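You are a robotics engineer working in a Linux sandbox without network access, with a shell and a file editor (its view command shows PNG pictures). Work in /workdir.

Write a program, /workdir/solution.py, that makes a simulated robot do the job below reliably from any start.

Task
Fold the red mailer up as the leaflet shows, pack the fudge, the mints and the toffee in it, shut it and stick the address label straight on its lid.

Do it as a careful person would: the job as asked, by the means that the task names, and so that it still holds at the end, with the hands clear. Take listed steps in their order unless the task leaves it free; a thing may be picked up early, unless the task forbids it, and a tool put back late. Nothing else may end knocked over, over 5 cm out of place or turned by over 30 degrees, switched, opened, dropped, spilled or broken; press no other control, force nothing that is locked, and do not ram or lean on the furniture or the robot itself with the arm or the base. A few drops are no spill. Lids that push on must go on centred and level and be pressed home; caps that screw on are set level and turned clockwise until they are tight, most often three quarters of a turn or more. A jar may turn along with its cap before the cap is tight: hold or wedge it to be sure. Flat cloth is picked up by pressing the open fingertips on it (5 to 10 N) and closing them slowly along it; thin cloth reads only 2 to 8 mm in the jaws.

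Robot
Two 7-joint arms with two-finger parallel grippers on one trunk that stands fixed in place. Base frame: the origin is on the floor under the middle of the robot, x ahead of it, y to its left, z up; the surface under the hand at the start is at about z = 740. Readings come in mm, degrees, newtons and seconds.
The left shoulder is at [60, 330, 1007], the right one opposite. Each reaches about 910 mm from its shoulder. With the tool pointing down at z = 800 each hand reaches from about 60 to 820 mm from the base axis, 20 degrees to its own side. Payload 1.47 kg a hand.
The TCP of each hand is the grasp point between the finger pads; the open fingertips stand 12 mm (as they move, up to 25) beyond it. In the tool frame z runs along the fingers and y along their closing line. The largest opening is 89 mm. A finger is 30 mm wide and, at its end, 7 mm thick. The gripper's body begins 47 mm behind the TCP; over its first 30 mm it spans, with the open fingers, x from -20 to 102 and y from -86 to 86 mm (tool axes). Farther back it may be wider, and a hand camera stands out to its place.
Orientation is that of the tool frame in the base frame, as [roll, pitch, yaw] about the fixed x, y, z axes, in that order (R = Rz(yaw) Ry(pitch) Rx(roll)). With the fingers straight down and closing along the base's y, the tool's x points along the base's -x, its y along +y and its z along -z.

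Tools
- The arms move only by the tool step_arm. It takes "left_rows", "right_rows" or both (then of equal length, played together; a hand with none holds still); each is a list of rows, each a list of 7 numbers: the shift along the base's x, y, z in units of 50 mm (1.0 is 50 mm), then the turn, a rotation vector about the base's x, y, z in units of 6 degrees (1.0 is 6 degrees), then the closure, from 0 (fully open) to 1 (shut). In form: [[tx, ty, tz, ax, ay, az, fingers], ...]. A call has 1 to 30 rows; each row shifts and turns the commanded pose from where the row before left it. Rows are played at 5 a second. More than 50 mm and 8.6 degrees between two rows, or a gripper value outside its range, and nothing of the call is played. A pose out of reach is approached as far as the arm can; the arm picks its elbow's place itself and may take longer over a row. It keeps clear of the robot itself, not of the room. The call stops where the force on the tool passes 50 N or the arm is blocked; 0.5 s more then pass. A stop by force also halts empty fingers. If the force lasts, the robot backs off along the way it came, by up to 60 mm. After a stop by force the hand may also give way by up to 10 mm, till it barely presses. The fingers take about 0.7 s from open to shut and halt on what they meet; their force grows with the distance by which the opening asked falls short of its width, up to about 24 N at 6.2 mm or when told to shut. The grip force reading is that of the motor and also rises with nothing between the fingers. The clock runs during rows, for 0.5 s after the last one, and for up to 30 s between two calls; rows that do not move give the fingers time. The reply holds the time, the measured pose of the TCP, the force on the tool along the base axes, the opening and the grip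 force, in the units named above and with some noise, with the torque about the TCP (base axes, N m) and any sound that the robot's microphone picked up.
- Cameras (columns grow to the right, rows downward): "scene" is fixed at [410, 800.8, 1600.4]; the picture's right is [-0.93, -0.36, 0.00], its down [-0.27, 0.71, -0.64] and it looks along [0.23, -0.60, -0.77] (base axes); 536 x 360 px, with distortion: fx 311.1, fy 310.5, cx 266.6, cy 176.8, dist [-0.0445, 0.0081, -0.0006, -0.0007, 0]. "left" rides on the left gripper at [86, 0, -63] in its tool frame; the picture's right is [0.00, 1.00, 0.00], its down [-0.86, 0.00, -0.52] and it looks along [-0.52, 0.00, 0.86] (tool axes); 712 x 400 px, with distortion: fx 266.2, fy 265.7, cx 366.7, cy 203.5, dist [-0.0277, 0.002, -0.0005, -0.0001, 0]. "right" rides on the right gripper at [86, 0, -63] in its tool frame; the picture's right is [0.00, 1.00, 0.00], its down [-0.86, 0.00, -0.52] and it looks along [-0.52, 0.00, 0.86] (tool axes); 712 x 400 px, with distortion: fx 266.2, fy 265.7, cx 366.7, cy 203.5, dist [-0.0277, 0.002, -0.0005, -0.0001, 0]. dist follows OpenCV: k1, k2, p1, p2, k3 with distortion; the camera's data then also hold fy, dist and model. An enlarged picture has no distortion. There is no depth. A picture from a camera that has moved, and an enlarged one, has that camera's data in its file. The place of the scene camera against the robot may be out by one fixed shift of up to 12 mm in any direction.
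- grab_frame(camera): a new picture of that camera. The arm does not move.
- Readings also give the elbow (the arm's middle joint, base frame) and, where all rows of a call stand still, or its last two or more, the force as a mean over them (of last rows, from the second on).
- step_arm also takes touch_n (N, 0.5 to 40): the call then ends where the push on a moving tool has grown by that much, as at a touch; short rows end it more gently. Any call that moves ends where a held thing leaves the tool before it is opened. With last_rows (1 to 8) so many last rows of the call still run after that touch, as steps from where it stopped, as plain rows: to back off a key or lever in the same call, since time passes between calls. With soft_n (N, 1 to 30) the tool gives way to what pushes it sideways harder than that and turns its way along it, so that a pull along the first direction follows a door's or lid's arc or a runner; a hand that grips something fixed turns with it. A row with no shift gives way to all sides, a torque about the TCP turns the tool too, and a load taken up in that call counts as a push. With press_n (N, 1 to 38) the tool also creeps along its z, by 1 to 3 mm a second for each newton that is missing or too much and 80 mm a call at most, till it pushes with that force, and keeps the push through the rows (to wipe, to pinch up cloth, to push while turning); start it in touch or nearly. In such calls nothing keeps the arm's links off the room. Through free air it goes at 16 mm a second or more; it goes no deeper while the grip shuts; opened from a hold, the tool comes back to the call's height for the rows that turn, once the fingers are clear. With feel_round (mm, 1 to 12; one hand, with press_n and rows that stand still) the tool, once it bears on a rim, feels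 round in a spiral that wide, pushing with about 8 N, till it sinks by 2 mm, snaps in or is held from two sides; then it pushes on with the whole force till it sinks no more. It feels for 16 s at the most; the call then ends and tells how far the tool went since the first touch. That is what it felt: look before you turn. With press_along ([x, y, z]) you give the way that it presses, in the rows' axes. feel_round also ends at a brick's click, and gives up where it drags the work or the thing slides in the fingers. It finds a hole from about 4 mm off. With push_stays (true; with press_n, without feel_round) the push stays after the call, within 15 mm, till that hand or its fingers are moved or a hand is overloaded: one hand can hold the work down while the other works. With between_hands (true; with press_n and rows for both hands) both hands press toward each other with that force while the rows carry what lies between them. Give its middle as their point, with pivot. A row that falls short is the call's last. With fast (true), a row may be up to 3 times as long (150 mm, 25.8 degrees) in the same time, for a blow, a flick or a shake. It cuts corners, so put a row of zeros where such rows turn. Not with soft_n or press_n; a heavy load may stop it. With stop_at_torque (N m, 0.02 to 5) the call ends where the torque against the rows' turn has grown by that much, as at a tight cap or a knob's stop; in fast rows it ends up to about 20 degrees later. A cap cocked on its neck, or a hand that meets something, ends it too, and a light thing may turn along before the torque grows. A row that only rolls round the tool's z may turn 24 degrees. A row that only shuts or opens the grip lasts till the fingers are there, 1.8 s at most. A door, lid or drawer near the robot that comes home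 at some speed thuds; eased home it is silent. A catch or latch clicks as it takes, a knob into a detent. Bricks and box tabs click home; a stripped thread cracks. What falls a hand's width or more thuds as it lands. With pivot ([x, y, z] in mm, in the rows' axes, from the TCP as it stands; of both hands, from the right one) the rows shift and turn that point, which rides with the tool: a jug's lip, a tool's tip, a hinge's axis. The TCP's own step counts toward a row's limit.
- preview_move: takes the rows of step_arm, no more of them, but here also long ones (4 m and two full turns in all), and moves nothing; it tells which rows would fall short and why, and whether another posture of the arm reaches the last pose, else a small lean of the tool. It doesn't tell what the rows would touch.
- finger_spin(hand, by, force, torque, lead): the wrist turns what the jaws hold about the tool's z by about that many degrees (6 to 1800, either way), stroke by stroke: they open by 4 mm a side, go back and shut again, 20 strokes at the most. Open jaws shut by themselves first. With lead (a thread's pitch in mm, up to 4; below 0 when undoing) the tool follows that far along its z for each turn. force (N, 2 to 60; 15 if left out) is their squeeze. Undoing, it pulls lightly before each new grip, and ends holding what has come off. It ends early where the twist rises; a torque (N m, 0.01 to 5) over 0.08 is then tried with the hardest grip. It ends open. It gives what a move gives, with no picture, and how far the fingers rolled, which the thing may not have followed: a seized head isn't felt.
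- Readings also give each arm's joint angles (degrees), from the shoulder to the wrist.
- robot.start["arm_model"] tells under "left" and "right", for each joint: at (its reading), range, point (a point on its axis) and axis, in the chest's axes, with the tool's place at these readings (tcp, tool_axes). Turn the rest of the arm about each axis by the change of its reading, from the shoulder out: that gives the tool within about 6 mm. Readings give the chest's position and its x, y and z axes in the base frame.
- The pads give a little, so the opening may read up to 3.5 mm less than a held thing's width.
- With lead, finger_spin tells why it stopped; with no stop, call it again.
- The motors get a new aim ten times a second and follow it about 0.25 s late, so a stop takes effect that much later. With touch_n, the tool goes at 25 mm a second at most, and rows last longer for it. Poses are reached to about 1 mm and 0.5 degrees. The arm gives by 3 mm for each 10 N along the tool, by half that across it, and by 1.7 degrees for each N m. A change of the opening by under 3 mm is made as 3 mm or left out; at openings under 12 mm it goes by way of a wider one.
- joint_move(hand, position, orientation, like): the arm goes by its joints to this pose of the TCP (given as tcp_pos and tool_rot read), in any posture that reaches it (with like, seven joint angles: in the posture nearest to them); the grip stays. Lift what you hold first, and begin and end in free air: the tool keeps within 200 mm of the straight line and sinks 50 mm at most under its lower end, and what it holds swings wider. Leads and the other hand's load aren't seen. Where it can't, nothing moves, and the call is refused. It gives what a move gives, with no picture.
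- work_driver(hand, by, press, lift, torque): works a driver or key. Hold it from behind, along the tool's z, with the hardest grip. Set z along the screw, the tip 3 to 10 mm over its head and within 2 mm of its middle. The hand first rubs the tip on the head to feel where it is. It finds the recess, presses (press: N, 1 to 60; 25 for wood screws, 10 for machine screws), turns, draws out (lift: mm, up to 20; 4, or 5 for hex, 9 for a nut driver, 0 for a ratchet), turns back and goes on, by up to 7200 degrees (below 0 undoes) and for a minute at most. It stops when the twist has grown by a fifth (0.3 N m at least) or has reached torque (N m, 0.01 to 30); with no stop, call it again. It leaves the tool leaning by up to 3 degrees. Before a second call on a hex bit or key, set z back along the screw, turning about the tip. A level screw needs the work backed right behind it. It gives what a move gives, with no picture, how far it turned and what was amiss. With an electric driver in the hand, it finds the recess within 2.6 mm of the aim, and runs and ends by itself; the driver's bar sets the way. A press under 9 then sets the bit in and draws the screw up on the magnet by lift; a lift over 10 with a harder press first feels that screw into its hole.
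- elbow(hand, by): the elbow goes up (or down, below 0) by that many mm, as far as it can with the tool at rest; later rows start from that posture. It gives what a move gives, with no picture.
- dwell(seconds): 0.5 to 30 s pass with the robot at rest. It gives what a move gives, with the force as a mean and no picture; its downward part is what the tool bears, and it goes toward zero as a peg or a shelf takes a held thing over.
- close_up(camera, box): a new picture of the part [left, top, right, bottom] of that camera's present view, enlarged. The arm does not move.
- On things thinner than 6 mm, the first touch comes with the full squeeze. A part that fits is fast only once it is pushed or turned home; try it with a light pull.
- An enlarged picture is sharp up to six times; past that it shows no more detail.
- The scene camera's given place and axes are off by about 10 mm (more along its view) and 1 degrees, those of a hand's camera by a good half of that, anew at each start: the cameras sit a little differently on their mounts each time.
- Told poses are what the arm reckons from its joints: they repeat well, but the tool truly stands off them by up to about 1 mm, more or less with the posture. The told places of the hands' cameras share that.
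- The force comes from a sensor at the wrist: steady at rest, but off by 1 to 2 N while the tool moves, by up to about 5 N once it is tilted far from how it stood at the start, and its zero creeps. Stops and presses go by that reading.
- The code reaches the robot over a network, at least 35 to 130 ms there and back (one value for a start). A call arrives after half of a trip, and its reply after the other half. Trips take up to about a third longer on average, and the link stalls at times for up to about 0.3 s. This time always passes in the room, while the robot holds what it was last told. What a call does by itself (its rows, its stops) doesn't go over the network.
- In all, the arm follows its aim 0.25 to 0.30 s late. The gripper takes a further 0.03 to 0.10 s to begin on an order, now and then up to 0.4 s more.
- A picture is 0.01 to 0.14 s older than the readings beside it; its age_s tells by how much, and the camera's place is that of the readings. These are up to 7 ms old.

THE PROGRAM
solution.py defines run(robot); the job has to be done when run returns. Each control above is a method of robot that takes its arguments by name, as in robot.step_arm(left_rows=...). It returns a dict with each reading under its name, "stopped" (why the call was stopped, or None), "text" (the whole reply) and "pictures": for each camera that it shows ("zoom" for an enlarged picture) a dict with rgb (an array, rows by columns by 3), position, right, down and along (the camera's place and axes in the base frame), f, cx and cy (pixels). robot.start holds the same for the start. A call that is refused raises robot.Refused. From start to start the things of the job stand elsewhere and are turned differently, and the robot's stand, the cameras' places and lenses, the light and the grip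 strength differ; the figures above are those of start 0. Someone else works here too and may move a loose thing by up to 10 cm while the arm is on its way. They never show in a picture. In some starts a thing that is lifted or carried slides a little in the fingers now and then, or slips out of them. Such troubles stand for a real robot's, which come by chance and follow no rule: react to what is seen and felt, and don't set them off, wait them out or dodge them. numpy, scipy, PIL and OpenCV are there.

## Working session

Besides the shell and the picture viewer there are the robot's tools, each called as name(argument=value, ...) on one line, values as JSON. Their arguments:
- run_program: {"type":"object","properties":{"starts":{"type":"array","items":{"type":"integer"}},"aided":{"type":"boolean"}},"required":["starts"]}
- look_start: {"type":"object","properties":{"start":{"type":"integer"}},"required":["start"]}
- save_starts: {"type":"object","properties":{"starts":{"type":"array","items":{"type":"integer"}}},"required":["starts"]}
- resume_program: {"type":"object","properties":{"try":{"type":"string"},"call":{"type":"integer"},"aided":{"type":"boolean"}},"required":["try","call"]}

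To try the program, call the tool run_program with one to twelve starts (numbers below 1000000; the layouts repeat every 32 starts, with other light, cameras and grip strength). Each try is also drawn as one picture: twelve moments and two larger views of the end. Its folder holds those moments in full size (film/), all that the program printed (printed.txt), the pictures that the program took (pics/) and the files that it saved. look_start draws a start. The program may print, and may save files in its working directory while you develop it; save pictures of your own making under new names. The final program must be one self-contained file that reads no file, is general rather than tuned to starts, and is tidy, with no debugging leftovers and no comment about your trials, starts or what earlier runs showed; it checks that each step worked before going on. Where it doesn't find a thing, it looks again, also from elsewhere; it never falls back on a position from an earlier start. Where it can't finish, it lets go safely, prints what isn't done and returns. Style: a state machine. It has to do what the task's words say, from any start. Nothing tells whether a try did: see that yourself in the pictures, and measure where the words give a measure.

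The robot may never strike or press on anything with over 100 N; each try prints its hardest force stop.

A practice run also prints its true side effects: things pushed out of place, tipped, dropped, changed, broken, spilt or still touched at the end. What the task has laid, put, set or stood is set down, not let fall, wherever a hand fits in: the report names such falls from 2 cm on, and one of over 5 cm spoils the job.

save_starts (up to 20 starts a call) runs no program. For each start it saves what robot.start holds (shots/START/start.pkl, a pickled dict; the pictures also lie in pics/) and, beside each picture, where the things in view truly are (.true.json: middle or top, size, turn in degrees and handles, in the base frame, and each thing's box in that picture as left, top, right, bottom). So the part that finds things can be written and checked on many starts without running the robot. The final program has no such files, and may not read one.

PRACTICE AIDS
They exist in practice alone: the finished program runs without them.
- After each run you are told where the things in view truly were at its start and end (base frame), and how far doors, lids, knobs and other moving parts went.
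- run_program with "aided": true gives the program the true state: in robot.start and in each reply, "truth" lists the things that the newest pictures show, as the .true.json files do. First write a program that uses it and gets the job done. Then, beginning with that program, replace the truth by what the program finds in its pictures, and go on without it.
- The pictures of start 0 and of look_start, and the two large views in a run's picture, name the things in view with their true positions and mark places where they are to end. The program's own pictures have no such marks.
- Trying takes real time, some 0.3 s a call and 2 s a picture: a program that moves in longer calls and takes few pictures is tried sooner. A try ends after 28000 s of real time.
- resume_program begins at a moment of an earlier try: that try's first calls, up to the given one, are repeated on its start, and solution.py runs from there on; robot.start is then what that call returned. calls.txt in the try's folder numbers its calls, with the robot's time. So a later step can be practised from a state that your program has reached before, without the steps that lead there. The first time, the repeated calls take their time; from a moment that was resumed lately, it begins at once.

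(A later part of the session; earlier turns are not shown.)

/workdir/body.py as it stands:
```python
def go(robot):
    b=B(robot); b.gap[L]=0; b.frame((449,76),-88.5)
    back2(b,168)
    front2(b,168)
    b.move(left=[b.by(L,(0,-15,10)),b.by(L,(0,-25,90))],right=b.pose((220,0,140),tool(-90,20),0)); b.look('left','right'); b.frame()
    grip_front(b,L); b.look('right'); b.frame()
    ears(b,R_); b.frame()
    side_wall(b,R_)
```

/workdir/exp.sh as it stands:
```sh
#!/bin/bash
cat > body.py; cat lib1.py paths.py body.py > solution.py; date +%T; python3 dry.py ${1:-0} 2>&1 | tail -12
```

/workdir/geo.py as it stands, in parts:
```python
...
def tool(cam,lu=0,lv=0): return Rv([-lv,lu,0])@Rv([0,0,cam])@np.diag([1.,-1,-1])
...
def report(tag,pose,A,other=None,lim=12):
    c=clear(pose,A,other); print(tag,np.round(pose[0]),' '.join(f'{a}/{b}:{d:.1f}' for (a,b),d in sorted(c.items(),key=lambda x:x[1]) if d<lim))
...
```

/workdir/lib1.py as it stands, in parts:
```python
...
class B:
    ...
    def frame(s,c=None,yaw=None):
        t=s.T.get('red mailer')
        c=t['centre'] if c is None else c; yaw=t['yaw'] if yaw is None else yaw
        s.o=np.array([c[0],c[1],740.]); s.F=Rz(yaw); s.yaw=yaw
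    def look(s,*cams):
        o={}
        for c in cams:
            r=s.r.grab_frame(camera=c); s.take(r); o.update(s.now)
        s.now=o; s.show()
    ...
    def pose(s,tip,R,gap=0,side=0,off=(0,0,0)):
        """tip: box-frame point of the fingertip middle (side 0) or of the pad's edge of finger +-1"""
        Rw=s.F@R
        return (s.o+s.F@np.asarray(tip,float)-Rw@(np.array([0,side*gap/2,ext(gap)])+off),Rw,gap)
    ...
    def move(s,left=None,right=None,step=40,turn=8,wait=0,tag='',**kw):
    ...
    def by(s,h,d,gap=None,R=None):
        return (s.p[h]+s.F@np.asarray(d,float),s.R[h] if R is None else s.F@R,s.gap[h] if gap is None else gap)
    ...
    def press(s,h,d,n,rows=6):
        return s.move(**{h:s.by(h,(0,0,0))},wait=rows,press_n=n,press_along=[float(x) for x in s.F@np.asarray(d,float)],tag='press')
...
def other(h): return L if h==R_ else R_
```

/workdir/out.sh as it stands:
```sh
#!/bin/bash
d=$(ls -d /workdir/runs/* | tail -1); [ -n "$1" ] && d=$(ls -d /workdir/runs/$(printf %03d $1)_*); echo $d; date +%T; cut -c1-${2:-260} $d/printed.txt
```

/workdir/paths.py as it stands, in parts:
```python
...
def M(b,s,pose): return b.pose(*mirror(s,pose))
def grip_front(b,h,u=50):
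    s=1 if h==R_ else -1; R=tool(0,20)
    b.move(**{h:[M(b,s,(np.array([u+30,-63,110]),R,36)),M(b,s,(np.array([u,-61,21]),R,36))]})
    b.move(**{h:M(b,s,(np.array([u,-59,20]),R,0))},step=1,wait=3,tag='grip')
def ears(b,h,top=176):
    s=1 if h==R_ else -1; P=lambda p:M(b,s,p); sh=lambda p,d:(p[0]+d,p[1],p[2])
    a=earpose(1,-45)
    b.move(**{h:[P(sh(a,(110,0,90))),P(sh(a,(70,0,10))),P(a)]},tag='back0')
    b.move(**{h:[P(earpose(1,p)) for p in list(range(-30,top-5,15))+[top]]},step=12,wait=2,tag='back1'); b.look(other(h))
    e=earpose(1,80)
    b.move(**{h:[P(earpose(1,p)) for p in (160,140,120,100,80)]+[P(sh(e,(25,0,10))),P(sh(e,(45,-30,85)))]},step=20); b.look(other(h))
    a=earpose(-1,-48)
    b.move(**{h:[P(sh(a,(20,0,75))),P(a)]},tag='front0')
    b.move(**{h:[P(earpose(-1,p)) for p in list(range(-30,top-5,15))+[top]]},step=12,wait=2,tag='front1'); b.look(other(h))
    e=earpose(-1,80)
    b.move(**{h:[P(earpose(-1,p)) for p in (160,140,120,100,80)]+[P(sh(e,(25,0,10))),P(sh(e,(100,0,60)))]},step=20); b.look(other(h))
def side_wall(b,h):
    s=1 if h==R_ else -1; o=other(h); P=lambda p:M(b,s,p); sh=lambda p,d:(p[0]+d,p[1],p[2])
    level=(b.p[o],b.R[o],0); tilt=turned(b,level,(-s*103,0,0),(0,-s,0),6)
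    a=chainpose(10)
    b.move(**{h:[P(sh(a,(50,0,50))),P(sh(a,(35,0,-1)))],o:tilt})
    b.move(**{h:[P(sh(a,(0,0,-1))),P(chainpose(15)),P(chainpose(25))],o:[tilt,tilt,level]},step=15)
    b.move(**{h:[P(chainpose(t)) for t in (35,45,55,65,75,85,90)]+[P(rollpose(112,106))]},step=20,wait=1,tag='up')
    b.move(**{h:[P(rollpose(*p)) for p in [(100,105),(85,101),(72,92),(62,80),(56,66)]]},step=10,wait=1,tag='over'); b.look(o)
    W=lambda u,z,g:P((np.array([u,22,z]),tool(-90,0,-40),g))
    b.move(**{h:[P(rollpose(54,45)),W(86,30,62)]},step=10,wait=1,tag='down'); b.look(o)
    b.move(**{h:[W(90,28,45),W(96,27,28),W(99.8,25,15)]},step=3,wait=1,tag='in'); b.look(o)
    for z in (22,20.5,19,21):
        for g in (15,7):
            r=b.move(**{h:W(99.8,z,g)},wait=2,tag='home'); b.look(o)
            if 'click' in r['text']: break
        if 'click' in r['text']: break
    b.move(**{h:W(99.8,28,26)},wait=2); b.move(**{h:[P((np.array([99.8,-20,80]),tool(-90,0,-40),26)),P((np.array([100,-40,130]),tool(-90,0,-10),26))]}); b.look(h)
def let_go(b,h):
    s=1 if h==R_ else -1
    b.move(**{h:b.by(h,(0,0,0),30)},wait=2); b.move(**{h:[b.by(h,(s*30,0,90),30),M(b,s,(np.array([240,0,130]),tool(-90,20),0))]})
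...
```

```bash
cd /workdir && ./out.sh 35 200 | head -48
```

```text
/workdir/runs/035_start0
19:16:22
  74.7 w          r [ 70.  -16.7 137.8] F[-0.3  0.6  0.8] g0.0
  78.4 slide      r [40.6 48.3 46.3] F[0.2 1.8 2.4] g0.0
   over 135 133.1 [1.1 2.  2.8]  TRUTH back_wall=134 Lfront_ear=1 red mailer:[448.0, 76.0, 741.0],-89.0,0
   over 147 138.4 [1.5 5.3 7.3]  TRUTH back_wall=139 Lback_ear=-5 Lfront_ear=1 Rback_ear=-5 red mailer:[448.0, 76.0, 741.0],-89.0,0
   over 159 143.2 [ 4.3  4.9 16.1]  TRUTH back_wall=144 Lback_ear=-14 Rback_ear=-14 red mailer:[448.0, 76.0, 741.0],-89.0,0
   over 171 147.5 [ 4.7  4.  25.3]  TRUTH back_wall=148 Lback_ear=-24 Rback_ear=-24 red mailer:[448.0, 76.0, 741.0],-89.0,0
   over 183 151.0 [ 6.   2.9 34. ]  TRUTH back_wall=151 Lback_ear=-35 Rback_ear=-35 red mailer:[448.0, 76.0, 741.0],-89.0,0
   over 195 157.1 [ 6.9  0.6 40.2]  TRUTH back_wall=157 Lback_ear=-54 Lfront_ear=1 Rback_ear=-54 red mailer:[448.0, 76.0, 741.0],-89.0,0
  TRUTH back_wall=91 Lback_ear=-31 Lfront_ear=1 Rback_ear=-31 red mailer:[443.0, 75.0, 742.0],-90.0,0
  TRUTH back_wall=91 Lback_ear=-31 Lfront_ear=1 red mailer:[443.0, 75.0, 741.0],-90.0,0
 103.7 hold       l [-46.3  20.8   5.6] F[-5.  -6.5 21.4] g0.0
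 106.1 scoop      r [  45.4 -118.1  -18.2] F[ 1.9 -3.8 -0.7] g0.0
 111.2 s          r [ 45.1 -90.2  32.4] F[ 1.9 -3.6 -1.3] g0.0
  TRUTH back_wall=89 front_wall=58 Lback_ear=-31 Lfront_ear=1 red mailer:[449.0, 74.0, 741.0],-89.0,0
 114.9 p          r [ 43.4 -36.2  39.8] F[ 0.1 -4.   0.6] g0.0
  TRUTH back_wall=89 front_wall=124 Lback_ear=-31 Lfront_ear=1 red mailer:[449.0, 73.0, 741.0],-88.0,0
   over 150 145.5 [-0.3 -6.9  6.4]  TRUTH back_wall=88 front_wall=141 Lback_ear=-31 Lfront_ear=-14 Rfront_ear=-14 red mailer:[453.0, 73.0, 741.0],-87.0,0
   over 162 153.9 [  1.  -10.1  14.5]  TRUTH back_wall=88 front_wall=149 Lback_ear=-31 Lfront_ear=-35 Rfront_ear=-35 red mailer:[453.0, 73.0, 741.0],-87.0,0
   over 174 164.1 [ 1.2 -5.1 16.5]  TRUTH back_wall=88 front_wall=160 Lback_ear=-31 Lfront_ear=-76 Rfront_ear=-76 red mailer:[453.0, 73.0, 741.0],-87.0,0
   over 179 165.0 [ 3.2 -8.3 23.8]  TRUTH back_wall=88 front_wall=161 Lback_ear=-31 Lfront_ear=-79 Rfront_ear=-79 red mailer:[453.0, 73.0, 741.0],-87.0,0
   over 183 165.7 [  5.2 -10.6  29.8]  TRUTH back_wall=88 front_wall=162 Lback_ear=-31 Lfront_ear=-79 Rfront_ear=-79 red mailer:[453.0, 73.0, 741.0],-87.0,0
   over 186 166.0 [  5.9 -11.3  35.2]  TRUTH back_wall=88 front_wall=162 Lback_ear=-31 Lfront_ear=-79 Rfront_ear=-79 red mailer:[453.0, 73.0, 741.0],-87.0,0
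  TRUTH back_wall=88 front_wall=94 Lback_ear=-31 Lfront_ear=-42 Rfront_ear=-42 red mailer:[453.0, 73.0, 741.0],-87.0,0
  TRUTH back_wall=87 front_wall=94 Lback_ear=-31 Lfront_ear=-42 red mailer:[443.0, 72.0, 741.0],-86.0,0
 150.2 grip       l [-53.2 -60.2  16.3] F[-0.6  0.1  0. ] g2.7
  TRUTH back_wall=87 front_wall=90 Lback_ear=-31 Lfront_ear=-42 red mailer:[441.0, 71.0, 742.0],-86.0,0
 153.0 back0      r [106.4 110.8  10.4] F[-0.5 -0.8  1. ] g0.0
 158.5 back1      r [65.3 43.  12.9] F[ 0.3 -0.8  0.3] g0.0
  TRUTH back_wall=80 front_wall=90 Lfront_ear=-42 Rback_ear=172 Rfront_ear=-42 red mailer:[442.0, 71.0, 742.0],-86.0,0
  TRUTH front_wall=90 Lfront_ear=-42 Rback_ear=90 Rfront_ear=-42 red mailer:[442.0, 71.0, 741.0],-86.0,0
 163.7 front0     r [ 104.9 -102.6   13.5] F[ 4.2 -3.6 11.2] g0.0
 168.8 front1     r [ 63.6 -38.5   9.7] F[1.7 2.  0.2] g0.0
  TRUTH back_wall=80 front_wall=90 Lfront_ear=-42 Rback_ear=90 Rfront_ear=172 red mailer:[440.0, 71.0, 742.0],-87.0,0
  TRUTH back_wall=80 front_wall=90 Lback_ear=-31 Lfront_ear=-42 Rfront_ear=91 red mailer:[441.0, 71.0, 742.0],-86.0,0
 179.2 up         r [142.  -10.6 103.3] F[0.6 0.2 0.7] g61.5
 182.1 over       r [ 85.2 -11.   64.1] F[ 0.6 -0.1  2.6] g62.9
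  TRUTH front_wall=90 Lfront_ear=-42 Rback_ear=95 Rfront_ear=92 Rinner_wall=14 Router_wall=90 Rwall_top=70 red mailer:[442.0, 72.0, 741.0],-86.0,0
 184.6 down       r [84.  23.1 29.4] F[-0.5 -0.7  5.2] g61.9
  TRUTH back_wall=82 front_wall=90 Lfront_ear=-42 Rback_ear=89 Rfront_ear=91 Rinner_wall=53 Router_wall=87 Rwall_top=76 red mailer:[442.0, 71.0, 741.0],-86.0,0
  NOTE lost
 189.1 in         r [98.6 22.9 26.3] F[-3.2  0.9  2.7] g16.0
  TRUTH back_wall=83 front_wall=90 Lfront_ear=-42 Rback_ear=90 Rfront_ear=90 Rinner_wall=101 Router_wall=89 Rwall_top=72 red mailer:[442.0, 70.0, 742.0],-86.0,0
 190.4 home       r [98.5 23.1 25.8] F[-0.9  0.1  8.9] g16.0
  TRUTH back_wall=83 front_wall=90 Lfront_ear=-42 Rback_ear=90 Rfront_ear=90 Rinner_wall=99 Router_wall=89 Rwall_top=73 red mailer:[441.0, 70.0, 741.0],-86.0,0
 192.5 home       r [99.5 23.5 25.8] F[ 0.3 -0.  10.4] g11.6
  TRUTH back_wall=83 front_wall=90 Lfront_ear=-42 Rback_ear=90 Rfront_ear=90 Rinner_wall=108 Router_wall=90 Rwall_top=70 red mailer:[441.0, 71.0, 741.0],-86.0,0
```

```bash
cd /workdir && awk '$2>164 && $2<182' runs/035_start0/calls.txt; cat > t.py <<'E'
from geo import *
A=dict(back=83,front=90,Rback=90,Rfront=90)
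H=(np.array([-50,-59,20.]),tool(180,-20,0),0)
for p,bk in (((130,10,200),83),((130,100,200),83),((125,105,135),83),((125,88,135),85),((125,45,135),100),((125,50,135),98)):
    A['back']=bk
    report(str(bk),(np.array(p,float),tool(-90,30,0),0),A,H,lim=25)
E
python3 t.py
```

```text
105 168.8 s step_arm
106 168.8 s grab_frame
107 172.0 s step_arm
108 172.1 s grab_frame
109 173.9 s step_arm
110 175.8 s step_arm
111 179.2 s step_arm
83 [130.  10. 200.] 
83 [130. 100. 200.] 
83 [125. 105. 135.] pad/Rwing:10.8 link/Rwing:22.2
85 [125.  88. 135.] pad/Rwing:-0.8 link/Rwing:17.4
100 [125.  45. 135.] pad/Rwing:-4.5 link/Rwing:18.7
98 [125.  50. 135.] pad/Rwing:-4.1 link/Rwing:18.0
```

```bash
cd /workdir && sed -i 's/a=earpose(-1,-48)/a=earpose(-1,-62)/; s/a=earpose(1,-45)/a=earpose(1,-55)/' paths.py && cat >> paths.py <<'E'
def nudge(b,h):
    s=1 if h==R_ else -1; R=tool(-90,30,0)
    b.move(**{h:[M(b,s,(np.array(p,float),R,0)) for p in ((210,40,110),(190,100,130),(125,100,135),(125,50,135))]},step=30,wait=2,tag='nudge'); b.look(other(h))
    b.move(**{h:[M(b,s,(np.array(p,float),R,0)) for p in ((125,95,135),(200,90,130))]},step=30); b.look(other(h))
E
./exp.sh runs/035_start0/state.pkl <<'E'
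def go(robot):
    b=B(robot); b.gap[L]=0; b.frame((441,71),-86.5)
    nudge(b,R_)
    side_wall(b,R_)
    b.look('scene')
    let_go(b,L); b.look('left','right'); b.frame()
    grip_front(b,R_); b.look('left'); b.frame()
    ears(b,L); nudge(b,L); b.frame()
    side_wall(b,L)
E
```

```text
19:17:38
dry ok: calls 84 clock 310
```

resume_program(try="035_start0", call=108, aided=true)

```text
start 0: the program ran to its end; ended at 290 s after 84 calls; force stops 0; side effects: care box front is still touched; care box right inner is still touched; picture: runs/036_start0/film.png
truly, at the start (base frame, mm): red mailer middle [525.0, 89.0, 741.0], turned -85.0 degrees; fudge middle [573.0, 452.0, 749.0], turned 178.0 degrees; red mailer inside top [529.0, 90.0, 743.0], turned -85.0 degrees; mints middle [502.0, 538.0, 749.0], turned -22.0 degrees; toffee middle [504.0, -200.0, 749.0], turned -159.0 degrees; address label middle [749.0, -229.0, 810.0], turned -56.0 degrees; red mailer right wall top middle [540.0, -75.0, 741.0], turned to 0.0 degrees (shut 90.0, open 0.0); red mailer right outer wall middle [537.0, -43.0, 741.0], turned to -0.0 degrees (shut 90.0, open 0.0); red mailer right inner wall middle [543.0, -107.0, 741.0], turned to 0.0 degrees (shut 90.0, open 0.0); red mailer right back ear middle [623.0, -28.0, 741.0], turned to 0.0 degrees (shut 90.0, open 0.0); red mailer right front ear middle [450.0, -44.0, 741.0], turned to -0.0 degrees (shut 90.0, open 0.0); red mailer left front ear middle [426.0, 206.0, 741.0], turned to -0.0 degrees (shut 90.0, open 0.0); red mailer right lid wing middle [710.0, -7.0, 741.0], turned to 0.0 degrees (shut 90.0, open 0.0); red mailer back wall middle [612.0, 97.0, 741.0], turned to -0.0 degrees (shut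 90.0, open 0.0); red mailer front wall middle [437.0, 81.0, 741.0], turned to 0.0 degrees (shut 90.0, open 0.0); red mailer left inner wall middle [506.0, 285.0, 741.0], turned to 0.0 degrees (shut 90.0, open 0.0)
truly, at the end (base frame, mm): red mailer middle [445.0, 72.0, 742.0], turned -86.0 degrees; fudge middle [573.0, 452.0, 749.0], turned 178.0 degrees; red mailer inside top [449.0, 72.0, 744.0], turned -86.0 degrees; mints middle [502.0, 538.0, 749.0], turned -22.0 degrees; toffee middle [505.0, -200.0, 749.0], turned -160.0 degrees; address label middle [749.0, -229.0, 810.0], turned -56.0 degrees; red mailer right front ear middle [419.0, -31.0, 772.0], turned to 89.5 degrees (shut 90.0, open 0.0); red mailer front wall middle [385.0, 67.0, 772.0], turned to 87.6 degrees (shut 90.0, open 0.0); red mailer right inner wall middle [452.0, -10.0, 782.0], turned to 79.1 degrees (shut 90.0, open 0.0); red mailer right outer wall middle [453.0, -33.0, 771.0], turned to 86.2 degrees (shut 90.0, open 0.0); red mailer right wall top middle [454.0, -32.0, 802.0], turned to 62.9 degrees (shut 90.0, open 0.0); red mailer left inner wall middle [437.0, 184.0, 805.0], turned to 60.2 degrees (shut 90.0, open 0.0); red mailer right back ear middle [489.0, -26.0, 772.0], turned to 88.9 degrees (shut 90.0, open 0.0); red mailer left wall top middle [435.0, 211.0, 791.0], turned to 46.1 degrees (shut 90.0, open 0.0); red mailer left front ear middle [403.0, 169.0, 772.0], turned to 89.2 degrees (shut 90.0, open 0.0); red mailer left lid wing middle [507.0, 190.0, 858.0], turned to 4.6 degrees (shut 90.0, open 0.0)
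truly, parts that move: red mailer right wall top turns from 90 (shut) to 0 (open) degrees: 0 at the start, -0.1 to 97.4 on the way, 62.9 at the end; red mailer right outer wall turns from 90 (shut) to 0 (open) degrees: -0 at the start, -0 to 90.4 on the way, 86.2 at the end; red mailer right inner wall turns from 90 (shut) to 0 (open) degrees: 0 at the start, 0 to 107.8 on the way, 79.1 at the end; red mailer right back ear turns from 90 (shut) to 0 (open) degrees: 0 at the start, -54.5 to 171.8 on the way, 88.9 at the end; red mailer right front ear turns from 90 (shut) to 0 (open) degrees: -0 at the start, -0 to 91 on the way, 89.5 at the end; red mailer left front ear turns from 90 (shut) to 0 (open) degrees: -0 at the start, -78.9 to 172 on the way, 89.2 at the end; red mailer right lid wing turns from 90 (shut) to 0 (open) degrees: 0 at the start, 0 to 7.2 on the way, 1.2 at the end; red mailer back wall turns from 90 (shut) to 0 (open) degrees: -0 at the start, -0 to 157 on the way, 91.4 at the end
:[446.0, 70.0, 742.0],-86.0,0
 273.9 in         l [-98.4  19.9  26. ] F[ 2.4 -0.3  6.4] g18.0
  TRUTH front_wall=88 Lback_ear=89 Lfront_ear=89 Linner_wall=91 Louter_wall=89 Lwall_top=78 Rfront_ear=90 Rinner_wall=79 Router_wall=86 Rwall_top=63 red mailer:[444.0, 73.0, 742.0],-86.0,0
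 275.2 home       l [-98.4  19.9  25.8] F[ 0.1 -3.2 15.7] g18.0
  TRUTH front_wall=88 Lback_ear=89 Lfront_ear=89 Linner_wall=91 Louter_wall=89 Lwall_top=78 Rfront_ear=90 Rinner_wall=79 Router_wall=86 Rwall_top=63 red mailer:[444.0, 73.0, 741.0],-86.0,0
 276.7 home       l [-99.8  19.8  25.7] F[-2.3 -4.1 18.3] g14.3
  TRUTH front_wall=88 Lback_ear=89 Lfront_ear=90 Linner_wall=102 Louter_wall=89 Lwall_top=72 Rfront_ear=90 Rinner_wall=79 Router_wall=86 Rwall_top=63 red mailer:[445.0, 72.0, 741.0],-86.0,0
 278.6 home       l [-99.   19.3  24.4] F[-0.3 -2.4 18.5] g15.6
  TRUTH front_wall=88 Lback_ear=89 Lfront_ear=90 Linner_wall=101 Louter_wall=89 Lwall_top=72 Rfront_ear=90 Rinner_wall=79 Router_wall=86 Rwall_top=63 red mailer:[444.0, 72.0, 741.0],-86.0,0
 280.1 home       l [-99.6  19.4  24.3] F[-2.5 -3.3 19.9] g14.3
  TRUTH front_wall=88 Lback_ear=90 Lfront_ear=90 Linner_wall=102 Louter_wall=89 Lwall_top=72 Rfront_ear=90 Rinner_wall=79 Router_wall=86 Rwall_top=63 red mailer:[444.0, 72.0, 741.0],-86.0,0
 282.0 home       l [-98.9  19.3  23.9] F[-2.5 -3.2 22.9] g15.6
  TRUTH front_wall=88 Lback_ear=89 Lfront_ear=90 Linner_wall=101 Louter_wall=89 Lwall_top=72 Rfront_ear=90 Rinner_wall=79 Router_wall=86 Rwall_top=63 red mailer:[444.0, 72.0, 741.0],-86.0,0
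 283.5 home       l [-99.3  19.4  23.9] F[-2.9 -3.  23.2] g14.3
  TRUTH front_wall=88 Lback_ear=90 Lfront_ear=90 Linner_wall=102 Louter_wall=89 Lwall_top=72 Rfront_ear=90 Rinner_wall=79 Router_wall=86 Rwall_top=63 red mailer:[444.0, 72.0, 741.0],-86.0,0
 285.4 home       l [-99.1  19.6  24.5] F[-0.3 -1.6 16.1] g15.0
  TRUTH front_wall=88 Lback_ear=89 Lfront_ear=90 Linner_wall=101 Louter_wall=89 Lwall_top=72 Rfront_ear=90 Rinner_wall=79 Router_wall=86 Rwall_top=63 red mailer:[445.0, 72.0, 742.0],-86.0,0
 286.9 home       l [-99.3  19.7  24.5] F[ 0.4 -1.4 15.2] g14.3
  TRUTH front_wall=88 Lback_ear=90 Lfront_ear=90 Linner_wall=102 Louter_wall=89 Lwall_top=72 Rfront_ear=90 Rinner_wall=79 Router_wall=86 Rwall_top=63 red mailer:[444.0, 72.0, 741.0],-86.0,0
  TRUTH front_wall=88 Lfront_ear=89 Linner_wall=60 Llid_wing=5 Lwall_top=46 Rback_ear=89 Rfront_ear=90 Rinner_wall=79 Router_wall=86 Rwall_top=63 red mailer:[445.0, 72.0, 742.0],-86.0,1
```

```bash
cd /workdir && ./out.sh "" 200 | head -70
```

```text
/workdir/runs/036_start0
19:24:41
 175.3 nudge      r [125.   51.3 134.9] F[0.5 0.8 1. ] g0.0
  TRUTH back_wall=92 front_wall=92 Lback_ear=-31 Lfront_ear=-42 lid=7 Rback_ear=90 Rlid_wing=7 red mailer:[440.0, 70.0, 744.0],-87.0,3
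  TRUTH back_wall=91 front_wall=90 Lback_ear=-31 Lfront_ear=-42 lid=1 Rlid_wing=1 red mailer:[442.0, 71.0, 742.0],-86.0,0
 184.3 up         r [143.5 -10.6 105.3] F[ 0.5 -0.2 -0.1] g61.5
 187.1 over       r [ 86.8 -11.   66. ] F[ 0.9 -0.4  2. ] g62.6
  TRUTH front_wall=90 Lfront_ear=-42 lid=1 Rback_ear=90 Rfront_ear=91 Rinner_wall=12 Rlid_wing=1 Router_wall=90 Rwall_top=71 red mailer:[441.0, 72.0, 741.0],-86.0,0
 189.6 down       r [84.9 22.7 29.5] F[-2.3 -0.8  0.2] g62.6
  TRUTH back_wall=90 front_wall=90 Lfront_ear=-42 Rback_ear=89 Rfront_ear=89 Rinner_wall=32 Rlid_wing=1 Router_wall=88 Rwall_top=97 red mailer:[441.0, 70.0, 741.0],-86.0,0
 192.5 in         r [97.5 23.6 27.2] F[-3.1 -0.7  5.4] g20.1
  TRUTH back_wall=90 front_wall=90 Lfront_ear=-42 Rback_ear=90 Rinner_wall=83 Rlid_wing=1 Router_wall=89 Rwall_top=83 red mailer:[440.0, 69.0, 741.0],-87.0,0
 193.8 home       r [97.4 23.5 27.1] F[-0.9 -2.4 12.7] g19.7
  TRUTH back_wall=90 front_wall=90 Lfront_ear=-42 Rback_ear=90 Rinner_wall=84 Rlid_wing=1 Router_wall=89 Rwall_top=82 red mailer:[440.0, 69.0, 741.0],-87.0,0
 195.1 home       r [98.8 23.8 27.1] F[ 1.  -2.7 13.6] g16.0
  TRUTH back_wall=90 front_wall=90 Lfront_ear=-42 Rback_ear=90 Rinner_wall=98 Rlid_wing=1 Router_wall=90 Rwall_top=73 red mailer:[440.0, 69.0, 741.0],-86.0,0
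 197.0 home       r [98.6 23.2 25. ] F[ 2.  -2.6 14.8] g16.3
  TRUTH back_wall=90 front_wall=90 Lfront_ear=-42 Rback_ear=90 Rinner_wall=98 Rlid_wing=1 Router_wall=89 Rwall_top=74 red mailer:[440.0, 70.0, 741.0],-86.0,0
 198.5 home       r [99.  23.4 25.1] F[ 1.  -2.7 13.4] g14.3
  TRUTH back_wall=90 front_wall=90 Lfront_ear=-42 Rback_ear=90 Rinner_wall=102 Rlid_wing=1 Router_wall=89 Rwall_top=72 red mailer:[440.0, 70.0, 741.0],-86.0,0
 200.4 home       r [98.5 23.5 24.9] F[ 1.5 -1.9 17.2] g15.3
  TRUTH back_wall=90 front_wall=90 Lfront_ear=-42 Rback_ear=90 Rinner_wall=102 Rlid_wing=1 Router_wall=89 Rwall_top=72 red mailer:[440.0, 70.0, 741.0],-86.0,0
 201.9 home       r [98.7 23.6 24.9] F[ 1.6 -1.9 17.9] g14.3
  TRUTH back_wall=90 front_wall=90 Lfront_ear=-42 Rback_ear=90 Rinner_wall=102 Rlid_wing=1 Router_wall=89 Rwall_top=72 red mailer:[440.0, 70.0, 741.0],-86.0,0
 203.8 home       r [98.3 23.8 25.2] F[-0.7 -0.9 12.5] g15.3
  TRUTH back_wall=90 front_wall=90 Lfront_ear=-42 Rback_ear=90 Rinner_wall=102 Rlid_wing=1 Router_wall=89 Rwall_top=72 red mailer:[440.0, 70.0, 741.0],-86.0,0
 206.1 home       r [99.8 24.1 25.3] F[ 0.4 -0.9 12.8] g11.6
  TRUTH back_wall=90 front_wall=90 Lfront_ear=-42 Rback_ear=90 Rinner_wall=108 Rlid_wing=1 Router_wall=90 Rwall_top=70 red mailer:[440.0, 71.0, 742.0],-86.0,0
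  TRUTH back_wall=90 front_wall=90 Lback_ear=-31 Lfront_ear=-42 Rinner_wall=108 Rlid_wing=1 Router_wall=90 Rwall_top=70 red mailer:[441.0, 71.0, 742.0],-86.0,0
  TRUTH back_wall=90 front_wall=90 Lback_ear=-31 Lfront_ear=-42 Rinner_wall=108 Rlid_wing=1 Router_wall=90 Rwall_top=70 red mailer:[441.0, 71.0, 742.0],-86.0,0
  TRUTH front_wall=90 lid=1 Rback_ear=90 Rfront_ear=90 Rinner_wall=108 Rlid_wing=1 Router_wall=90 Rwall_top=70 red mailer:[441.0, 71.0, 741.0],-86.0,0
 231.7 grip       r [ 50.1 -56.2  19.8] F[ 0.1 -0.5  0.4] g2.7
  TRUTH back_wall=90 front_wall=90 lid=1 Rback_ear=90 Rfront_ear=90 Rinner_wall=108 Rlid_wing=1 Router_wall=90 Rwall_top=70 red mailer:[444.0, 70.0, 742.0],-86.0,0
 234.2 back0      l [-99.9 109.5  11.8] F[-1.   1.   0.2] g0.0
 239.9 back1      l [-67.5  40.2  14.2] F[-1.6 -1.   0.3] g0.0
  TRUTH back_wall=90 front_wall=90 Lback_ear=172 Rback_ear=90 Rinner_wall=107 Router_wall=90 Rwall_top=70 red mailer:[445.0, 70.0, 742.0],-87.0,0
  TRUTH front_wall=90 Lback_ear=90 Rback_ear=90 Rinner_wall=107 Router_wall=90 Rwall_top=70 red mailer:[444.0, 70.0, 742.0],-86.0,0
 245.1 front0     l [ -96.2 -105.5   11.6] F[-0.4  0.1  0.4] g0.0
 250.3 front1     l [-66.9 -41.7  11.3] F[-2.3  3.3 -0.7] g0.0
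  TRUTH back_wall=90 front_wall=90 Lback_ear=90 Lfront_ear=172 Rback_ear=90 Rinner_wall=107 Router_wall=90 Rwall_top=70 red mailer:[441.0, 71.0, 742.0],-85.0,0
  TRUTH back_wall=90 front_wall=90 Lfront_ear=91 Rback_ear=90 Rinner_wall=106 Router_wall=90 Rwall_top=70 red mailer:[444.0, 70.0, 742.0],-86.0,0
 256.8 nudge      l [-126.    48.9  135.1] F[-1.3  2.1  1. ] g0.0
  TRUTH back_wall=92 front_wall=92 Lback_ear=90 Llid_wing=9 lid=9 Rback_ear=90 Rinner_wall=106 Rlid_wing=1 Router_wall=90 Rwall_top=70 red mailer:[443.0, 71.0, 743.0],-85.0,1
  TRUTH back_wall=91 front_wall=90 Lfront_ear=91 Llid_wing=1 lid=1 Rback_ear=90 Rinner_wall=106 Rlid_wing=1 Router_wall=90 Rwall_top=70 red mailer:[444.0, 71.0, 742.0],-86.0,0
 265.7 up         l [-144.1  -14.3  105.7] F[-1.1  0.5  0.2] g61.5
 268.5 over       l [-88.1 -13.9  66.4] F[-1.  -0.   2.7] g63.2
  TRUTH front_wall=88 Lback_ear=90 Lfront_ear=91 Linner_wall=13 Louter_wall=90 Lwall_top=67 Rfront_ear=90 Rinner_wall=83 Router_wall=87 Rwall_top=59 red mailer:[446.0, 70.0, 743.0],-86.0,1
 271.0 down       l [-87.1  20.   29.7] F[-1.4 -0.7  3.7] g61.9
  TRUTH front_wall=88 Lback_ear=90 Lfront_ear=91 Linner_wall=52 Louter_wall=90 Lwall_top=84 Rfront_ear=90 Rinner_wall=80 Router_wall=86 Rwall_top=62 red mailer:[446.0, 70.0, 742.0],-86.0,0
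 273.9 in         l [-98.4  19.9  26. ] F[ 2.4 -0.3  6.4] g18.0
  TRUTH front_wall=88 Lback_ear=89 Lfront_ear=89 Linner_wall=91 Louter_wall=89 Lwall_top=78 Rfront_ear=90 Rinner_wall=79 Router_wall=86 Rwall_top=63 red mailer:[444.0, 73.0, 742.0],-86.0,0
 275.2 home       l [-98.4  19.9  25.8] F[ 0.1 -3.2 15.7] g18.0
  TRUTH front_wall=88 Lback_ear=89 Lfront_ear=89 Linner_wall=91 Louter_wall=89 Lwall_top=78 Rfront_ear=90 Rinner_wall=79 Router_wall=86 Rwall_top=63 red mailer:[444.0, 73.0, 741.0],-86.0,0
 276.7 home       l [-99.8  19.8  25.7] F[-2.3 -4.1 18.3] g14.3
  TRUTH front_wall=88 Lback_ear=89 Lfront_ear=90 Linner_wall=102 Louter_wall=89 Lwall_top=72 Rfront_ear=90 Rinner_wall=79 Router_wall=86 Rwall_top=63 red mailer:[445.0, 72.0, 741.0],-86.0,0
 278.6 home       l [-99.   19.3  24.4] F[-0.3 -2.4 18.5] g15.6
  TRUTH front_wall=88 Lback_ear=89 Lfront_ear=90 Linner_wall=101 Louter_wall=89 Lwall_top=72 Rfront_ear=90 Rinner_wall=79 Router_wall=86 Rwall_top=63 red mailer:[444.0, 72.0, 741.0],-86.0,0
 280.1 home       l [-99.6  19.4  24.3] F[-2.5 -3.3 19.9] g14.3
  TRUTH front_wall=88 Lback_ear=90 Lfront_ear=90 Linner_wall=102 Louter_wall=89 Lwall_top=72 Rfront_ear=90 Rinner_wall=79 Router_wall=86 Rwall_top=63 red mailer:[444.0, 72.0, 741.0],-86.0,0
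 282.0 home       l [-98.9  19.3  23.9] F[-2.5 -3.2 22.9] g15.6
  TRUTH front_wall=88 Lback_ear=89 Lfront_ear=90 Linner_wall=101 Louter_wall=89 Lwall_top=72 Rfront_ear=90 Rinner_wall=79 Router_wall=86 Rwall_top=63 red mailer:[444.0, 72.0, 741.0],-86.0,0
 283.5 home       l [-99.3  19.4  23.9] F[-2.9 -3.  23.2] g14.3
  TRUTH front_wall=88 Lback_ear=90 Lfront_ear=90 Linner_wall=102 Louter_wall=89 Lwall_top=72 Rfront_ear=90 Rinner_wall=79 Router_wall=86 Rwall_top=63 red mailer:[444.0, 72.0, 741.0],-86.0,0
 285.4 home       l [-99.1  19.6  24.5] F[-0.3 -1.6 16.1] g15.0
  TRUTH front_wall=88 Lback_ear=89 Lfront_ear=90 Linner_wall=101 Louter_wall=89 Lwall_top=72 Rfront_ear=90 Rinner_wall=79 Router_wall=86 Rwall_top=63 red mailer:[445.0, 72.0, 742.0],-86.0,0
 286.9 home       l [-99.3  19.7  24.5] F[ 0.4 -1.4 15.2] g14.3
  TRUTH front_wall=88 Lback_ear=90 Lfront_ear=90 Linner_wall=102 Louter_wall=89 Lwall_top=72 Rfront_ear=90 Rinner_wall=79 Router_wall=86 Rwall_top=63 red mailer:[444.0, 72.0, 741.0],-86.0,0
  TRUTH front_wall=88 Lfront_ear=89 Linner_wall=60 Llid_wing=5 Lwall_top=46 Rback_ear=89 Rfront_ear=90 Rinner_wall=79 Router_wall=86 Rwall_top=63 red mailer:[445.0, 72.0, 742.0],-86.0,1
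```

```bash
cd /workdir && awk '$2>186 && $2<194' runs/036_start0/calls.txt; python3 - <<'E'
import re
s=open('paths.py').read()
a=s.index("    b.move(**{h:[W(90,28,45)"); e=s.index("def let_go")
s=s[:a]+'''    latch(b,h)
def latch(b,h):
    s=1 if h==R_ else -1; o=other(h); P=lambda p:M(b,s,p)
    W=lambda u,z,g:P((np.array([u,22,z]),tool(-90,0,-40),g))
    b.move(**{h:[W(90,31,45),W(96,32,28),W(99.8,33,15)]},step=3,wait=1,tag='in'); b.look(o)
    for n in (12,16,10,20):
        b.move(**{h:W(99.8,33,15)},wait=1)
        r=b.move(**{h:W(99.8,33,0)},wait=3,tag='pinch'); b.look(o); t=r['text']
        r=b.press(h,(0,0,-1),n); b.look(o); t+=r['text']
        r=b.move(**{h:b.by(h,(0,0,0),15)},wait=5,press_n=n,press_along=[0,0,-1],tag='ease'); b.look(o); t+=r['text']
        if 'click' in t: break
    b.move(**{h:W(99.8,30,26)},wait=2); b.move(**{h:[P((np.array([99.8,-20,80]),tool(-90,0,-40),26)),P((np.array([100,-40,130]),tool(-90,0,-10),26))]}); b.look(h)
'''+s[e:]
open('paths.py','w').write(s)
E
./exp.sh runs/036_start0/state.pkl <<'E'
def go(robot):
    b=B(robot); b.gap[L]=0; b.frame((441,70),-86.3)
    latch(b,R_)
E
```

```text
116 187.1 s step_arm
117 187.2 s grab_frame
118 189.6 s step_arm
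119 189.7 s grab_frame
120 192.5 s step_arm
121 192.5 s grab_frame
122 193.8 s step_arm
123 193.9 s grab_frame
19:25:38
dry ok: calls 34 clock 328
```

resume_program(try="036_start0", call=119, aided=true)

```text
start 0: the program ran to its end; ended at 204 s after 13 calls; force stops 0; side effects: care box front is still touched; picture: runs/037_start0/film.png
truly, at the start (base frame, mm): red mailer middle [525.0, 89.0, 741.0], turned -85.0 degrees; fudge middle [573.0, 452.0, 749.0], turned 178.0 degrees; red mailer inside top [529.0, 90.0, 743.0], turned -85.0 degrees; mints middle [502.0, 538.0, 749.0], turned -22.0 degrees; toffee middle [504.0, -200.0, 749.0], turned -159.0 degrees; address label middle [749.0, -229.0, 810.0], turned -56.0 degrees; red mailer right wall top middle [540.0, -75.0, 741.0], turned to 0.0 degrees (shut 90.0, open 0.0); red mailer right outer wall middle [537.0, -43.0, 741.0], turned to -0.0 degrees (shut 90.0, open 0.0); red mailer right inner wall middle [543.0, -107.0, 741.0], turned to 0.0 degrees (shut 90.0, open 0.0); red mailer right back ear middle [623.0, -28.0, 741.0], turned to 0.0 degrees (shut 90.0, open 0.0); red mailer right front ear middle [450.0, -44.0, 741.0], turned to -0.0 degrees (shut 90.0, open 0.0); red mailer left front ear middle [426.0, 206.0, 741.0], turned to -0.0 degrees (shut 90.0, open 0.0); red mailer right lid wing middle [710.0, -7.0, 741.0], turned to 0.0 degrees (shut 90.0, open 0.0); red mailer back wall middle [612.0, 97.0, 741.0], turned to -0.0 degrees (shut 90.0, open 0.0); red mailer front wall middle [437.0, 81.0, 741.0], turned to 0.0 degrees (shut 90.0, open 0.0); red mailer left inner wall middle [506.0, 285.0, 741.0], turned to 0.0 degrees (shut 90.0, open 0.0)
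truly, at the end (base frame, mm): red mailer middle [440.0, 69.0, 742.0], turned -86.0 degrees; fudge middle [573.0, 452.0, 749.0], turned 178.0 degrees; red mailer inside top [444.0, 70.0, 743.0], turned -86.0 degrees; mints middle [502.0, 538.0, 749.0], turned -22.0 degrees; toffee middle [505.0, -200.0, 749.0], turned -160.0 degrees; address label middle [749.0, -229.0, 810.0], turned -56.0 degrees; red mailer left front ear middle [356.0, 183.0, 769.0], turned to -42.5 degrees (shut 90.0, open 0.0); red mailer front wall middle [381.0, 66.0, 770.0], turned to 90.1 degrees (shut 90.0, open 0.0); red mailer left outer wall middle [432.0, 202.0, 742.0], turned to 0.7 degrees (shut 90.0, open 0.0); red mailer right wall top middle [446.0, -31.0, 800.0], turned to 85.6 degrees (shut 90.0, open 0.0); red mailer right lid wing middle [505.0, -40.0, 858.0], turned to 1.4 degrees (shut 90.0, open 0.0); red mailer left wall top middle [430.0, 234.0, 742.0], turned to -0.1 degrees (shut 90.0, open 0.0); red mailer right front ear middle [414.0, -33.0, 769.0], turned to 89.5 degrees (shut 90.0, open 0.0); red mailer right inner wall middle [446.0, -27.0, 772.0], turned to 93.7 degrees (shut 90.0, open 0.0); red mailer right outer wall middle [447.0, -34.0, 771.0], turned to 89.5 degrees (shut 90.0, open 0.0); red mailer back wall middle [499.0, 73.0, 771.0], turned to 89.8 degrees (shut 90.0, open 0.0)
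truly, parts that move: red mailer right wall top turns from 90 (shut) to 0 (open) degrees: 0 at the start, -0.1 to 98 on the way, 85.6 at the end; red mailer right outer wall turns from 90 (shut) to 0 (open) degrees: -0 at the start, -0 to 90.4 on the way, 89.5 at the end; red mailer right inner wall turns from 90 (shut) to 0 (open) degrees: 0 at the start, 0 to 109.5 on the way, 93.7 at the end; red mailer right back ear turns from 90 (shut) to 0 (open) degrees: 0 at the start, 0 to 90.1 on the way, 89.5 at the end; red mailer right front ear turns from 90 (shut) to 0 (open) degrees: -0 at the start, -0 to 91 on the way, 89.5 at the end; red mailer left front ear turns from 90 (shut) to 0 (open) degrees: -0 at the start, -42.5 to -0 on the way, -42.5 at the end; red mailer right lid wing turns from 90 (shut) to 0 (open) degrees: 0 at the start, 0 to 7.2 on the way, 1.4 at the end; red mailer back wall turns from 90 (shut) to 0 (open) degrees: -0 at the start, -0 to 92.3 on the way, 89.8 at the end
  NOTE lost
 193.7 in         r [98.4 21.9 33.4] F[-3.4  0.1  0.8] g20.1
  TRUTH back_wall=90 front_wall=90 Lfront_ear=-42 Rback_ear=90 Rfront_ear=90 Rinner_wall=78 Rlid_wing=1 Router_wall=89 Rwall_top=87 red mailer:[439.0, 67.0, 742.0],-87.0,0
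 196.8 pinch      r [100.8  23.   33.7] F[-0.6  0.5  3.6] g9.2
  TRUTH back_wall=90 front_wall=90 Lfront_ear=-42 Rback_ear=90 Rfront_ear=90 Rinner_wall=110 Rlid_wing=1 Router_wall=90 Rwall_top=71 red mailer:[440.0, 69.0, 742.0],-86.0,0
 198.9 press      r [100.4  23.3  33.6] F[ 3.3 -1.2 11.8] g9.2
  TRUTH back_wall=90 front_wall=90 Lfront_ear=-42 Rback_ear=90 Rfront_ear=90 Rinner_wall=109 Rlid_wing=1 Router_wall=90 Rwall_top=71 red mailer:[440.0, 69.0, 741.0],-86.0,0
  NOTE ['heard: click, click']
 201.1 ease       r [98.2 22.3 23.6] F[ 0.6 -1.4  8.2] g15.3
  TRUTH back_wall=90 front_wall=90 Lfront_ear=-42 Rback_ear=90 Rfront_ear=90 Rinner_wall=94 Rlid_wing=1 Router_wall=90 Rwall_top=86 red mailer:[440.0, 69.0, 741.0],-86.0,0
  TRUTH back_wall=90 front_wall=90 Lfront_ear=-42 Rfront_ear=90 Rinner_wall=94 Rlid_wing=1 Router_wall=90 Rwall_top=86 red mailer:[440.0, 69.0, 742.0],-86.0,0
```

```bash
cd /workdir && ./out.sh "" 200 | head -70
```

```text
/workdir/runs/037_start0
19:27:41
  NOTE lost
 193.7 in         r [98.4 21.9 33.4] F[-3.4  0.1  0.8] g20.1
  TRUTH back_wall=90 front_wall=90 Lfront_ear=-42 Rback_ear=90 Rfront_ear=90 Rinner_wall=78 Rlid_wing=1 Router_wall=89 Rwall_top=87 red mailer:[439.0, 67.0, 742.0],-87.0,0
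 196.8 pinch      r [100.8  23.   33.7] F[-0.6  0.5  3.6] g9.2
  TRUTH back_wall=90 front_wall=90 Lfront_ear=-42 Rback_ear=90 Rfront_ear=90 Rinner_wall=110 Rlid_wing=1 Router_wall=90 Rwall_top=71 red mailer:[440.0, 69.0, 742.0],-86.0,0
 198.9 press      r [100.4  23.3  33.6] F[ 3.3 -1.2 11.8] g9.2
  TRUTH back_wall=90 front_wall=90 Lfront_ear=-42 Rback_ear=90 Rfront_ear=90 Rinner_wall=109 Rlid_wing=1 Router_wall=90 Rwall_top=71 red mailer:[440.0, 69.0, 741.0],-86.0,0
  NOTE ['heard: click, click']
 201.1 ease       r [98.2 22.3 23.6] F[ 0.6 -1.4  8.2] g15.3
  TRUTH back_wall=90 front_wall=90 Lfront_ear=-42 Rback_ear=90 Rfront_ear=90 Rinner_wall=94 Rlid_wing=1 Router_wall=90 Rwall_top=86 red mailer:[440.0, 69.0, 741.0],-86.0,0
  TRUTH back_wall=90 front_wall=90 Lfront_ear=-42 Rfront_ear=90 Rinner_wall=94 Rlid_wing=1 Router_wall=90 Rwall_top=86 red mailer:[440.0, 69.0, 742.0],-86.0,0
```

```bash
cd /workdir && tail -1 runs/037_start0/calls.txt; ./exp.sh runs/037_start0/state.pkl <<'E'
def go(robot):
    b=B(robot); b.gap[L]=0; b.frame((440,69),-86.3)
    b.move(right=b.pose((220,-20,150),tool(-90,20),0))
    let_go(b,L); b.look('left','right'); b.frame()
    grip_front(b,R_); b.look('left'); b.frame()
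    ears(b,L); nudge(b,L); b.frame()
    side_wall(b,L)
    b.move(left=b.pose((-220,-20,150),tool(-90,-20),0))
    let_go(b,R_); b.look('left','right','scene')
E
```

```text
132 204.3 s grab_frame
19:27:51
dry ok: calls 71 clock 305
```

resume_program(try="037_start0", call=132, aided=true)

```text
start 0: the program ran to its end; ended at 293 s after 50 calls; force stops 0; side effects: none; picture: runs/038_start0/film.png
truly, at the start (base frame, mm): red mailer middle [525.0, 89.0, 741.0], turned -85.0 degrees; fudge middle [573.0, 452.0, 749.0], turned 178.0 degrees; red mailer inside top [529.0, 90.0, 743.0], turned -85.0 degrees; mints middle [502.0, 538.0, 749.0], turned -22.0 degrees; toffee middle [504.0, -200.0, 749.0], turned -159.0 degrees; address label middle [749.0, -229.0, 810.0], turned -56.0 degrees; red mailer right wall top middle [540.0, -75.0, 741.0], turned to 0.0 degrees (shut 90.0, open 0.0); red mailer right outer wall middle [537.0, -43.0, 741.0], turned to -0.0 degrees (shut 90.0, open 0.0); red mailer right inner wall middle [543.0, -107.0, 741.0], turned to 0.0 degrees (shut 90.0, open 0.0); red mailer right back ear middle [623.0, -28.0, 741.0], turned to 0.0 degrees (shut 90.0, open 0.0); red mailer right front ear middle [450.0, -44.0, 741.0], turned to -0.0 degrees (shut 90.0, open 0.0); red mailer left front ear middle [426.0, 206.0, 741.0], turned to -0.0 degrees (shut 90.0, open 0.0); red mailer right lid wing middle [710.0, -7.0, 741.0], turned to 0.0 degrees (shut 90.0, open 0.0); red mailer back wall middle [612.0, 97.0, 741.0], turned to -0.0 degrees (shut 90.0, open 0.0); red mailer front wall middle [437.0, 81.0, 741.0], turned to 0.0 degrees (shut 90.0, open 0.0); red mailer left inner wall middle [506.0, 285.0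, 741.0], turned to 0.0 degrees (shut 90.0, open 0.0)
truly, at the end (base frame, mm): red mailer middle [441.0, 70.0, 741.0], turned -86.0 degrees; fudge middle [573.0, 452.0, 749.0], turned 178.0 degrees; red mailer inside top [445.0, 70.0, 743.0], turned -86.0 degrees; mints middle [502.0, 538.0, 749.0], turned -22.0 degrees; toffee middle [505.0, -200.0, 749.0], turned -160.0 degrees; address label middle [749.0, -229.0, 810.0], turned -56.0 degrees; red mailer right lid wing middle [510.0, -39.0, 858.0], turned to 1.3 degrees (shut 90.0, open 0.0); red mailer left lid wing middle [492.0, 187.0, 858.0], turned to 4.8 degrees (shut 90.0, open 0.0); red mailer left wall top middle [434.0, 170.0, 800.0], turned to 81.8 degrees (shut 90.0, open 0.0); red mailer right wall top middle [448.0, -30.0, 800.0], turned to 85.5 degrees (shut 90.0, open 0.0); red mailer right outer wall middle [449.0, -33.0, 771.0], turned to 89.5 degrees (shut 90.0, open 0.0); red mailer left outer wall middle [434.0, 173.0, 771.0], turned to 89.6 degrees (shut 90.0, open 0.0); red mailer right inner wall middle [448.0, -26.0, 772.0], turned to 93.7 degrees (shut 90.0, open 0.0); red mailer right back ear middle [482.0, -28.0, 770.0], turned to 89.5 degrees (shut 90.0, open 0.0); red mailer left inner wall middle [434.0, 166.0, 772.0], turned to 97.4 degrees (shut 90.0, open 0.0); red mailer left back ear middle [467.0, 172.0, 770.0], turned to 89.5 degrees (shut 90.0, open 0.0)
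truly, parts that move: red mailer right wall top turns from 90 (shut) to 0 (open) degrees: 0 at the start, 0 to 98 on the way, 85.5 at the end; red mailer right outer wall turns from 90 (shut) to 0 (open) degrees: -0 at the start, -0 to 90.4 on the way, 89.5 at the end; red mailer right inner wall turns from 90 (shut) to 0 (open) degrees: 0 at the start, 0 to 109.5 on the way, 93.7 at the end; red mailer right back ear turns from 90 (shut) to 0 (open) degrees: 0 at the start, 0 to 90 on the way, 89.5 at the end; red mailer right front ear turns from 90 (shut) to 0 (open) degrees: -0 at the start, -0 to 90 on the way, 89.5 at the end; red mailer left front ear turns from 90 (shut) to 0 (open) degrees: -0 at the start, -42.5 to 172 on the way, 89.5 at the end; red mailer right lid wing turns from 90 (shut) to 0 (open) degrees: 0 at the start, 0 to 1.4 on the way, 1.3 at the end; red mailer back wall turns from 90 (shut) to 0 (open) degrees: -0 at the start, -0 to 91.3 on the way, 89.3 at the end
ear=90 Rinner_wall=94 Router_wall=90 Rwall_top=86 red mailer:[440.0, 70.0, 742.0],-86.0,0
 252.8 nudge      l [-127.    49.7  135.3] F[-1.6  2.1  0.9] g0.0
  TRUTH back_wall=91 front_wall=91 Lback_ear=90 Llid_wing=9 lid=9 Rback_ear=90 Rinner_wall=94 Rlid_wing=1 Router_wall=90 Rwall_top=86 red mailer:[439.0, 70.0, 743.0],-85.0,1
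  TRUTH back_wall=91 front_wall=91 Lfront_ear=91 Llid_wing=1 lid=1 Rback_ear=90 Rinner_wall=94 Rlid_wing=1 Router_wall=90 Rwall_top=86 red mailer:[441.0, 70.0, 742.0],-86.0,1
 261.9 up         l [-145.1  -13.3  105.8] F[-0.9  0.1  0.7] g61.5
 264.7 over       l [-89.1 -13.1  66.5] F[-1.6  0.3  2.8] g63.2
  TRUTH front_wall=90 Lback_ear=90 Lfront_ear=91 Linner_wall=12 Llid_wing=5 Louter_wall=90 Lwall_top=67 Rinner_wall=94 Router_wall=90 Rwall_top=86 red mailer:[441.0, 70.0, 743.0],-86.0,1
 267.5 down       l [-86.8  20.7  29.7] F[-1.1 -0.8  2.7] g61.9
  TRUTH front_wall=90 Lback_ear=90 Lfront_ear=90 Linner_wall=36 Llid_wing=5 Louter_wall=89 Lwall_top=98 Rinner_wall=94 Router_wall=90 Rwall_top=86 red mailer:[441.0, 69.0, 742.0],-86.0,0
 270.4 in         l [-99.2  20.4  32.9] F[ 2.6 -0.1  2.2] g19.0
  TRUTH front_wall=90 Lback_ear=89 Lfront_ear=90 Linner_wall=84 Llid_wing=5 Louter_wall=89 Lwall_top=82 Rinner_wall=94 Router_wall=90 Rwall_top=86 red mailer:[439.0, 73.0, 744.0],-85.0,1
 273.1 pinch      l [-100.9   21.1   32.3] F[-0.8  0.8  1.6] g9.2
  TRUTH front_wall=90 Lback_ear=90 Lfront_ear=90 Linner_wall=109 Llid_wing=5 Louter_wall=90 Lwall_top=71 Rinner_wall=94 Router_wall=90 Rwall_top=86 red mailer:[440.0, 70.0, 743.0],-85.0,1
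 275.2 press      l [-100.3   21.7   30.2] F[-2.  -0.2  9.9] g9.5
  TRUTH front_wall=90 Lback_ear=90 Lfront_ear=90 Linner_wall=109 Llid_wing=5 Louter_wall=90 Lwall_top=72 Rinner_wall=94 Router_wall=90 Rwall_top=86 red mailer:[440.0, 70.0, 741.0],-86.0,0
  NOTE ['heard: click, click']
 277.3 ease       l [-99.9  20.5  23.7] F[-2.2 -1.9  8.3] g15.3
  TRUTH front_wall=90 Lback_ear=90 Lfront_ear=90 Linner_wall=98 Llid_wing=5 Louter_wall=90 Lwall_top=82 Rinner_wall=94 Router_wall=90 Rwall_top=86 red mailer:[441.0, 69.0, 742.0],-86.0,0
  TRUTH back_wall=89 front_wall=90 Lfront_ear=90 Linner_wall=97 Llid_wing=5 Louter_wall=90 Lwall_top=82 Rinner_wall=94 Router_wall=90 Rwall_top=86 red mailer:[441.0, 70.0, 742.0],-86.0,0
  TRUTH Lback_ear=90 Lfront_ear=90 Linner_wall=97 Llid_wing=5 Louter_wall=90 Lwall_top=82 Rback_ear=90 Rinner_wall=94 Rlid_wing=1 Router_wall=90 Rwall_top=86 red mailer:[441.0, 70.0, 741.0],-86.0,0
```

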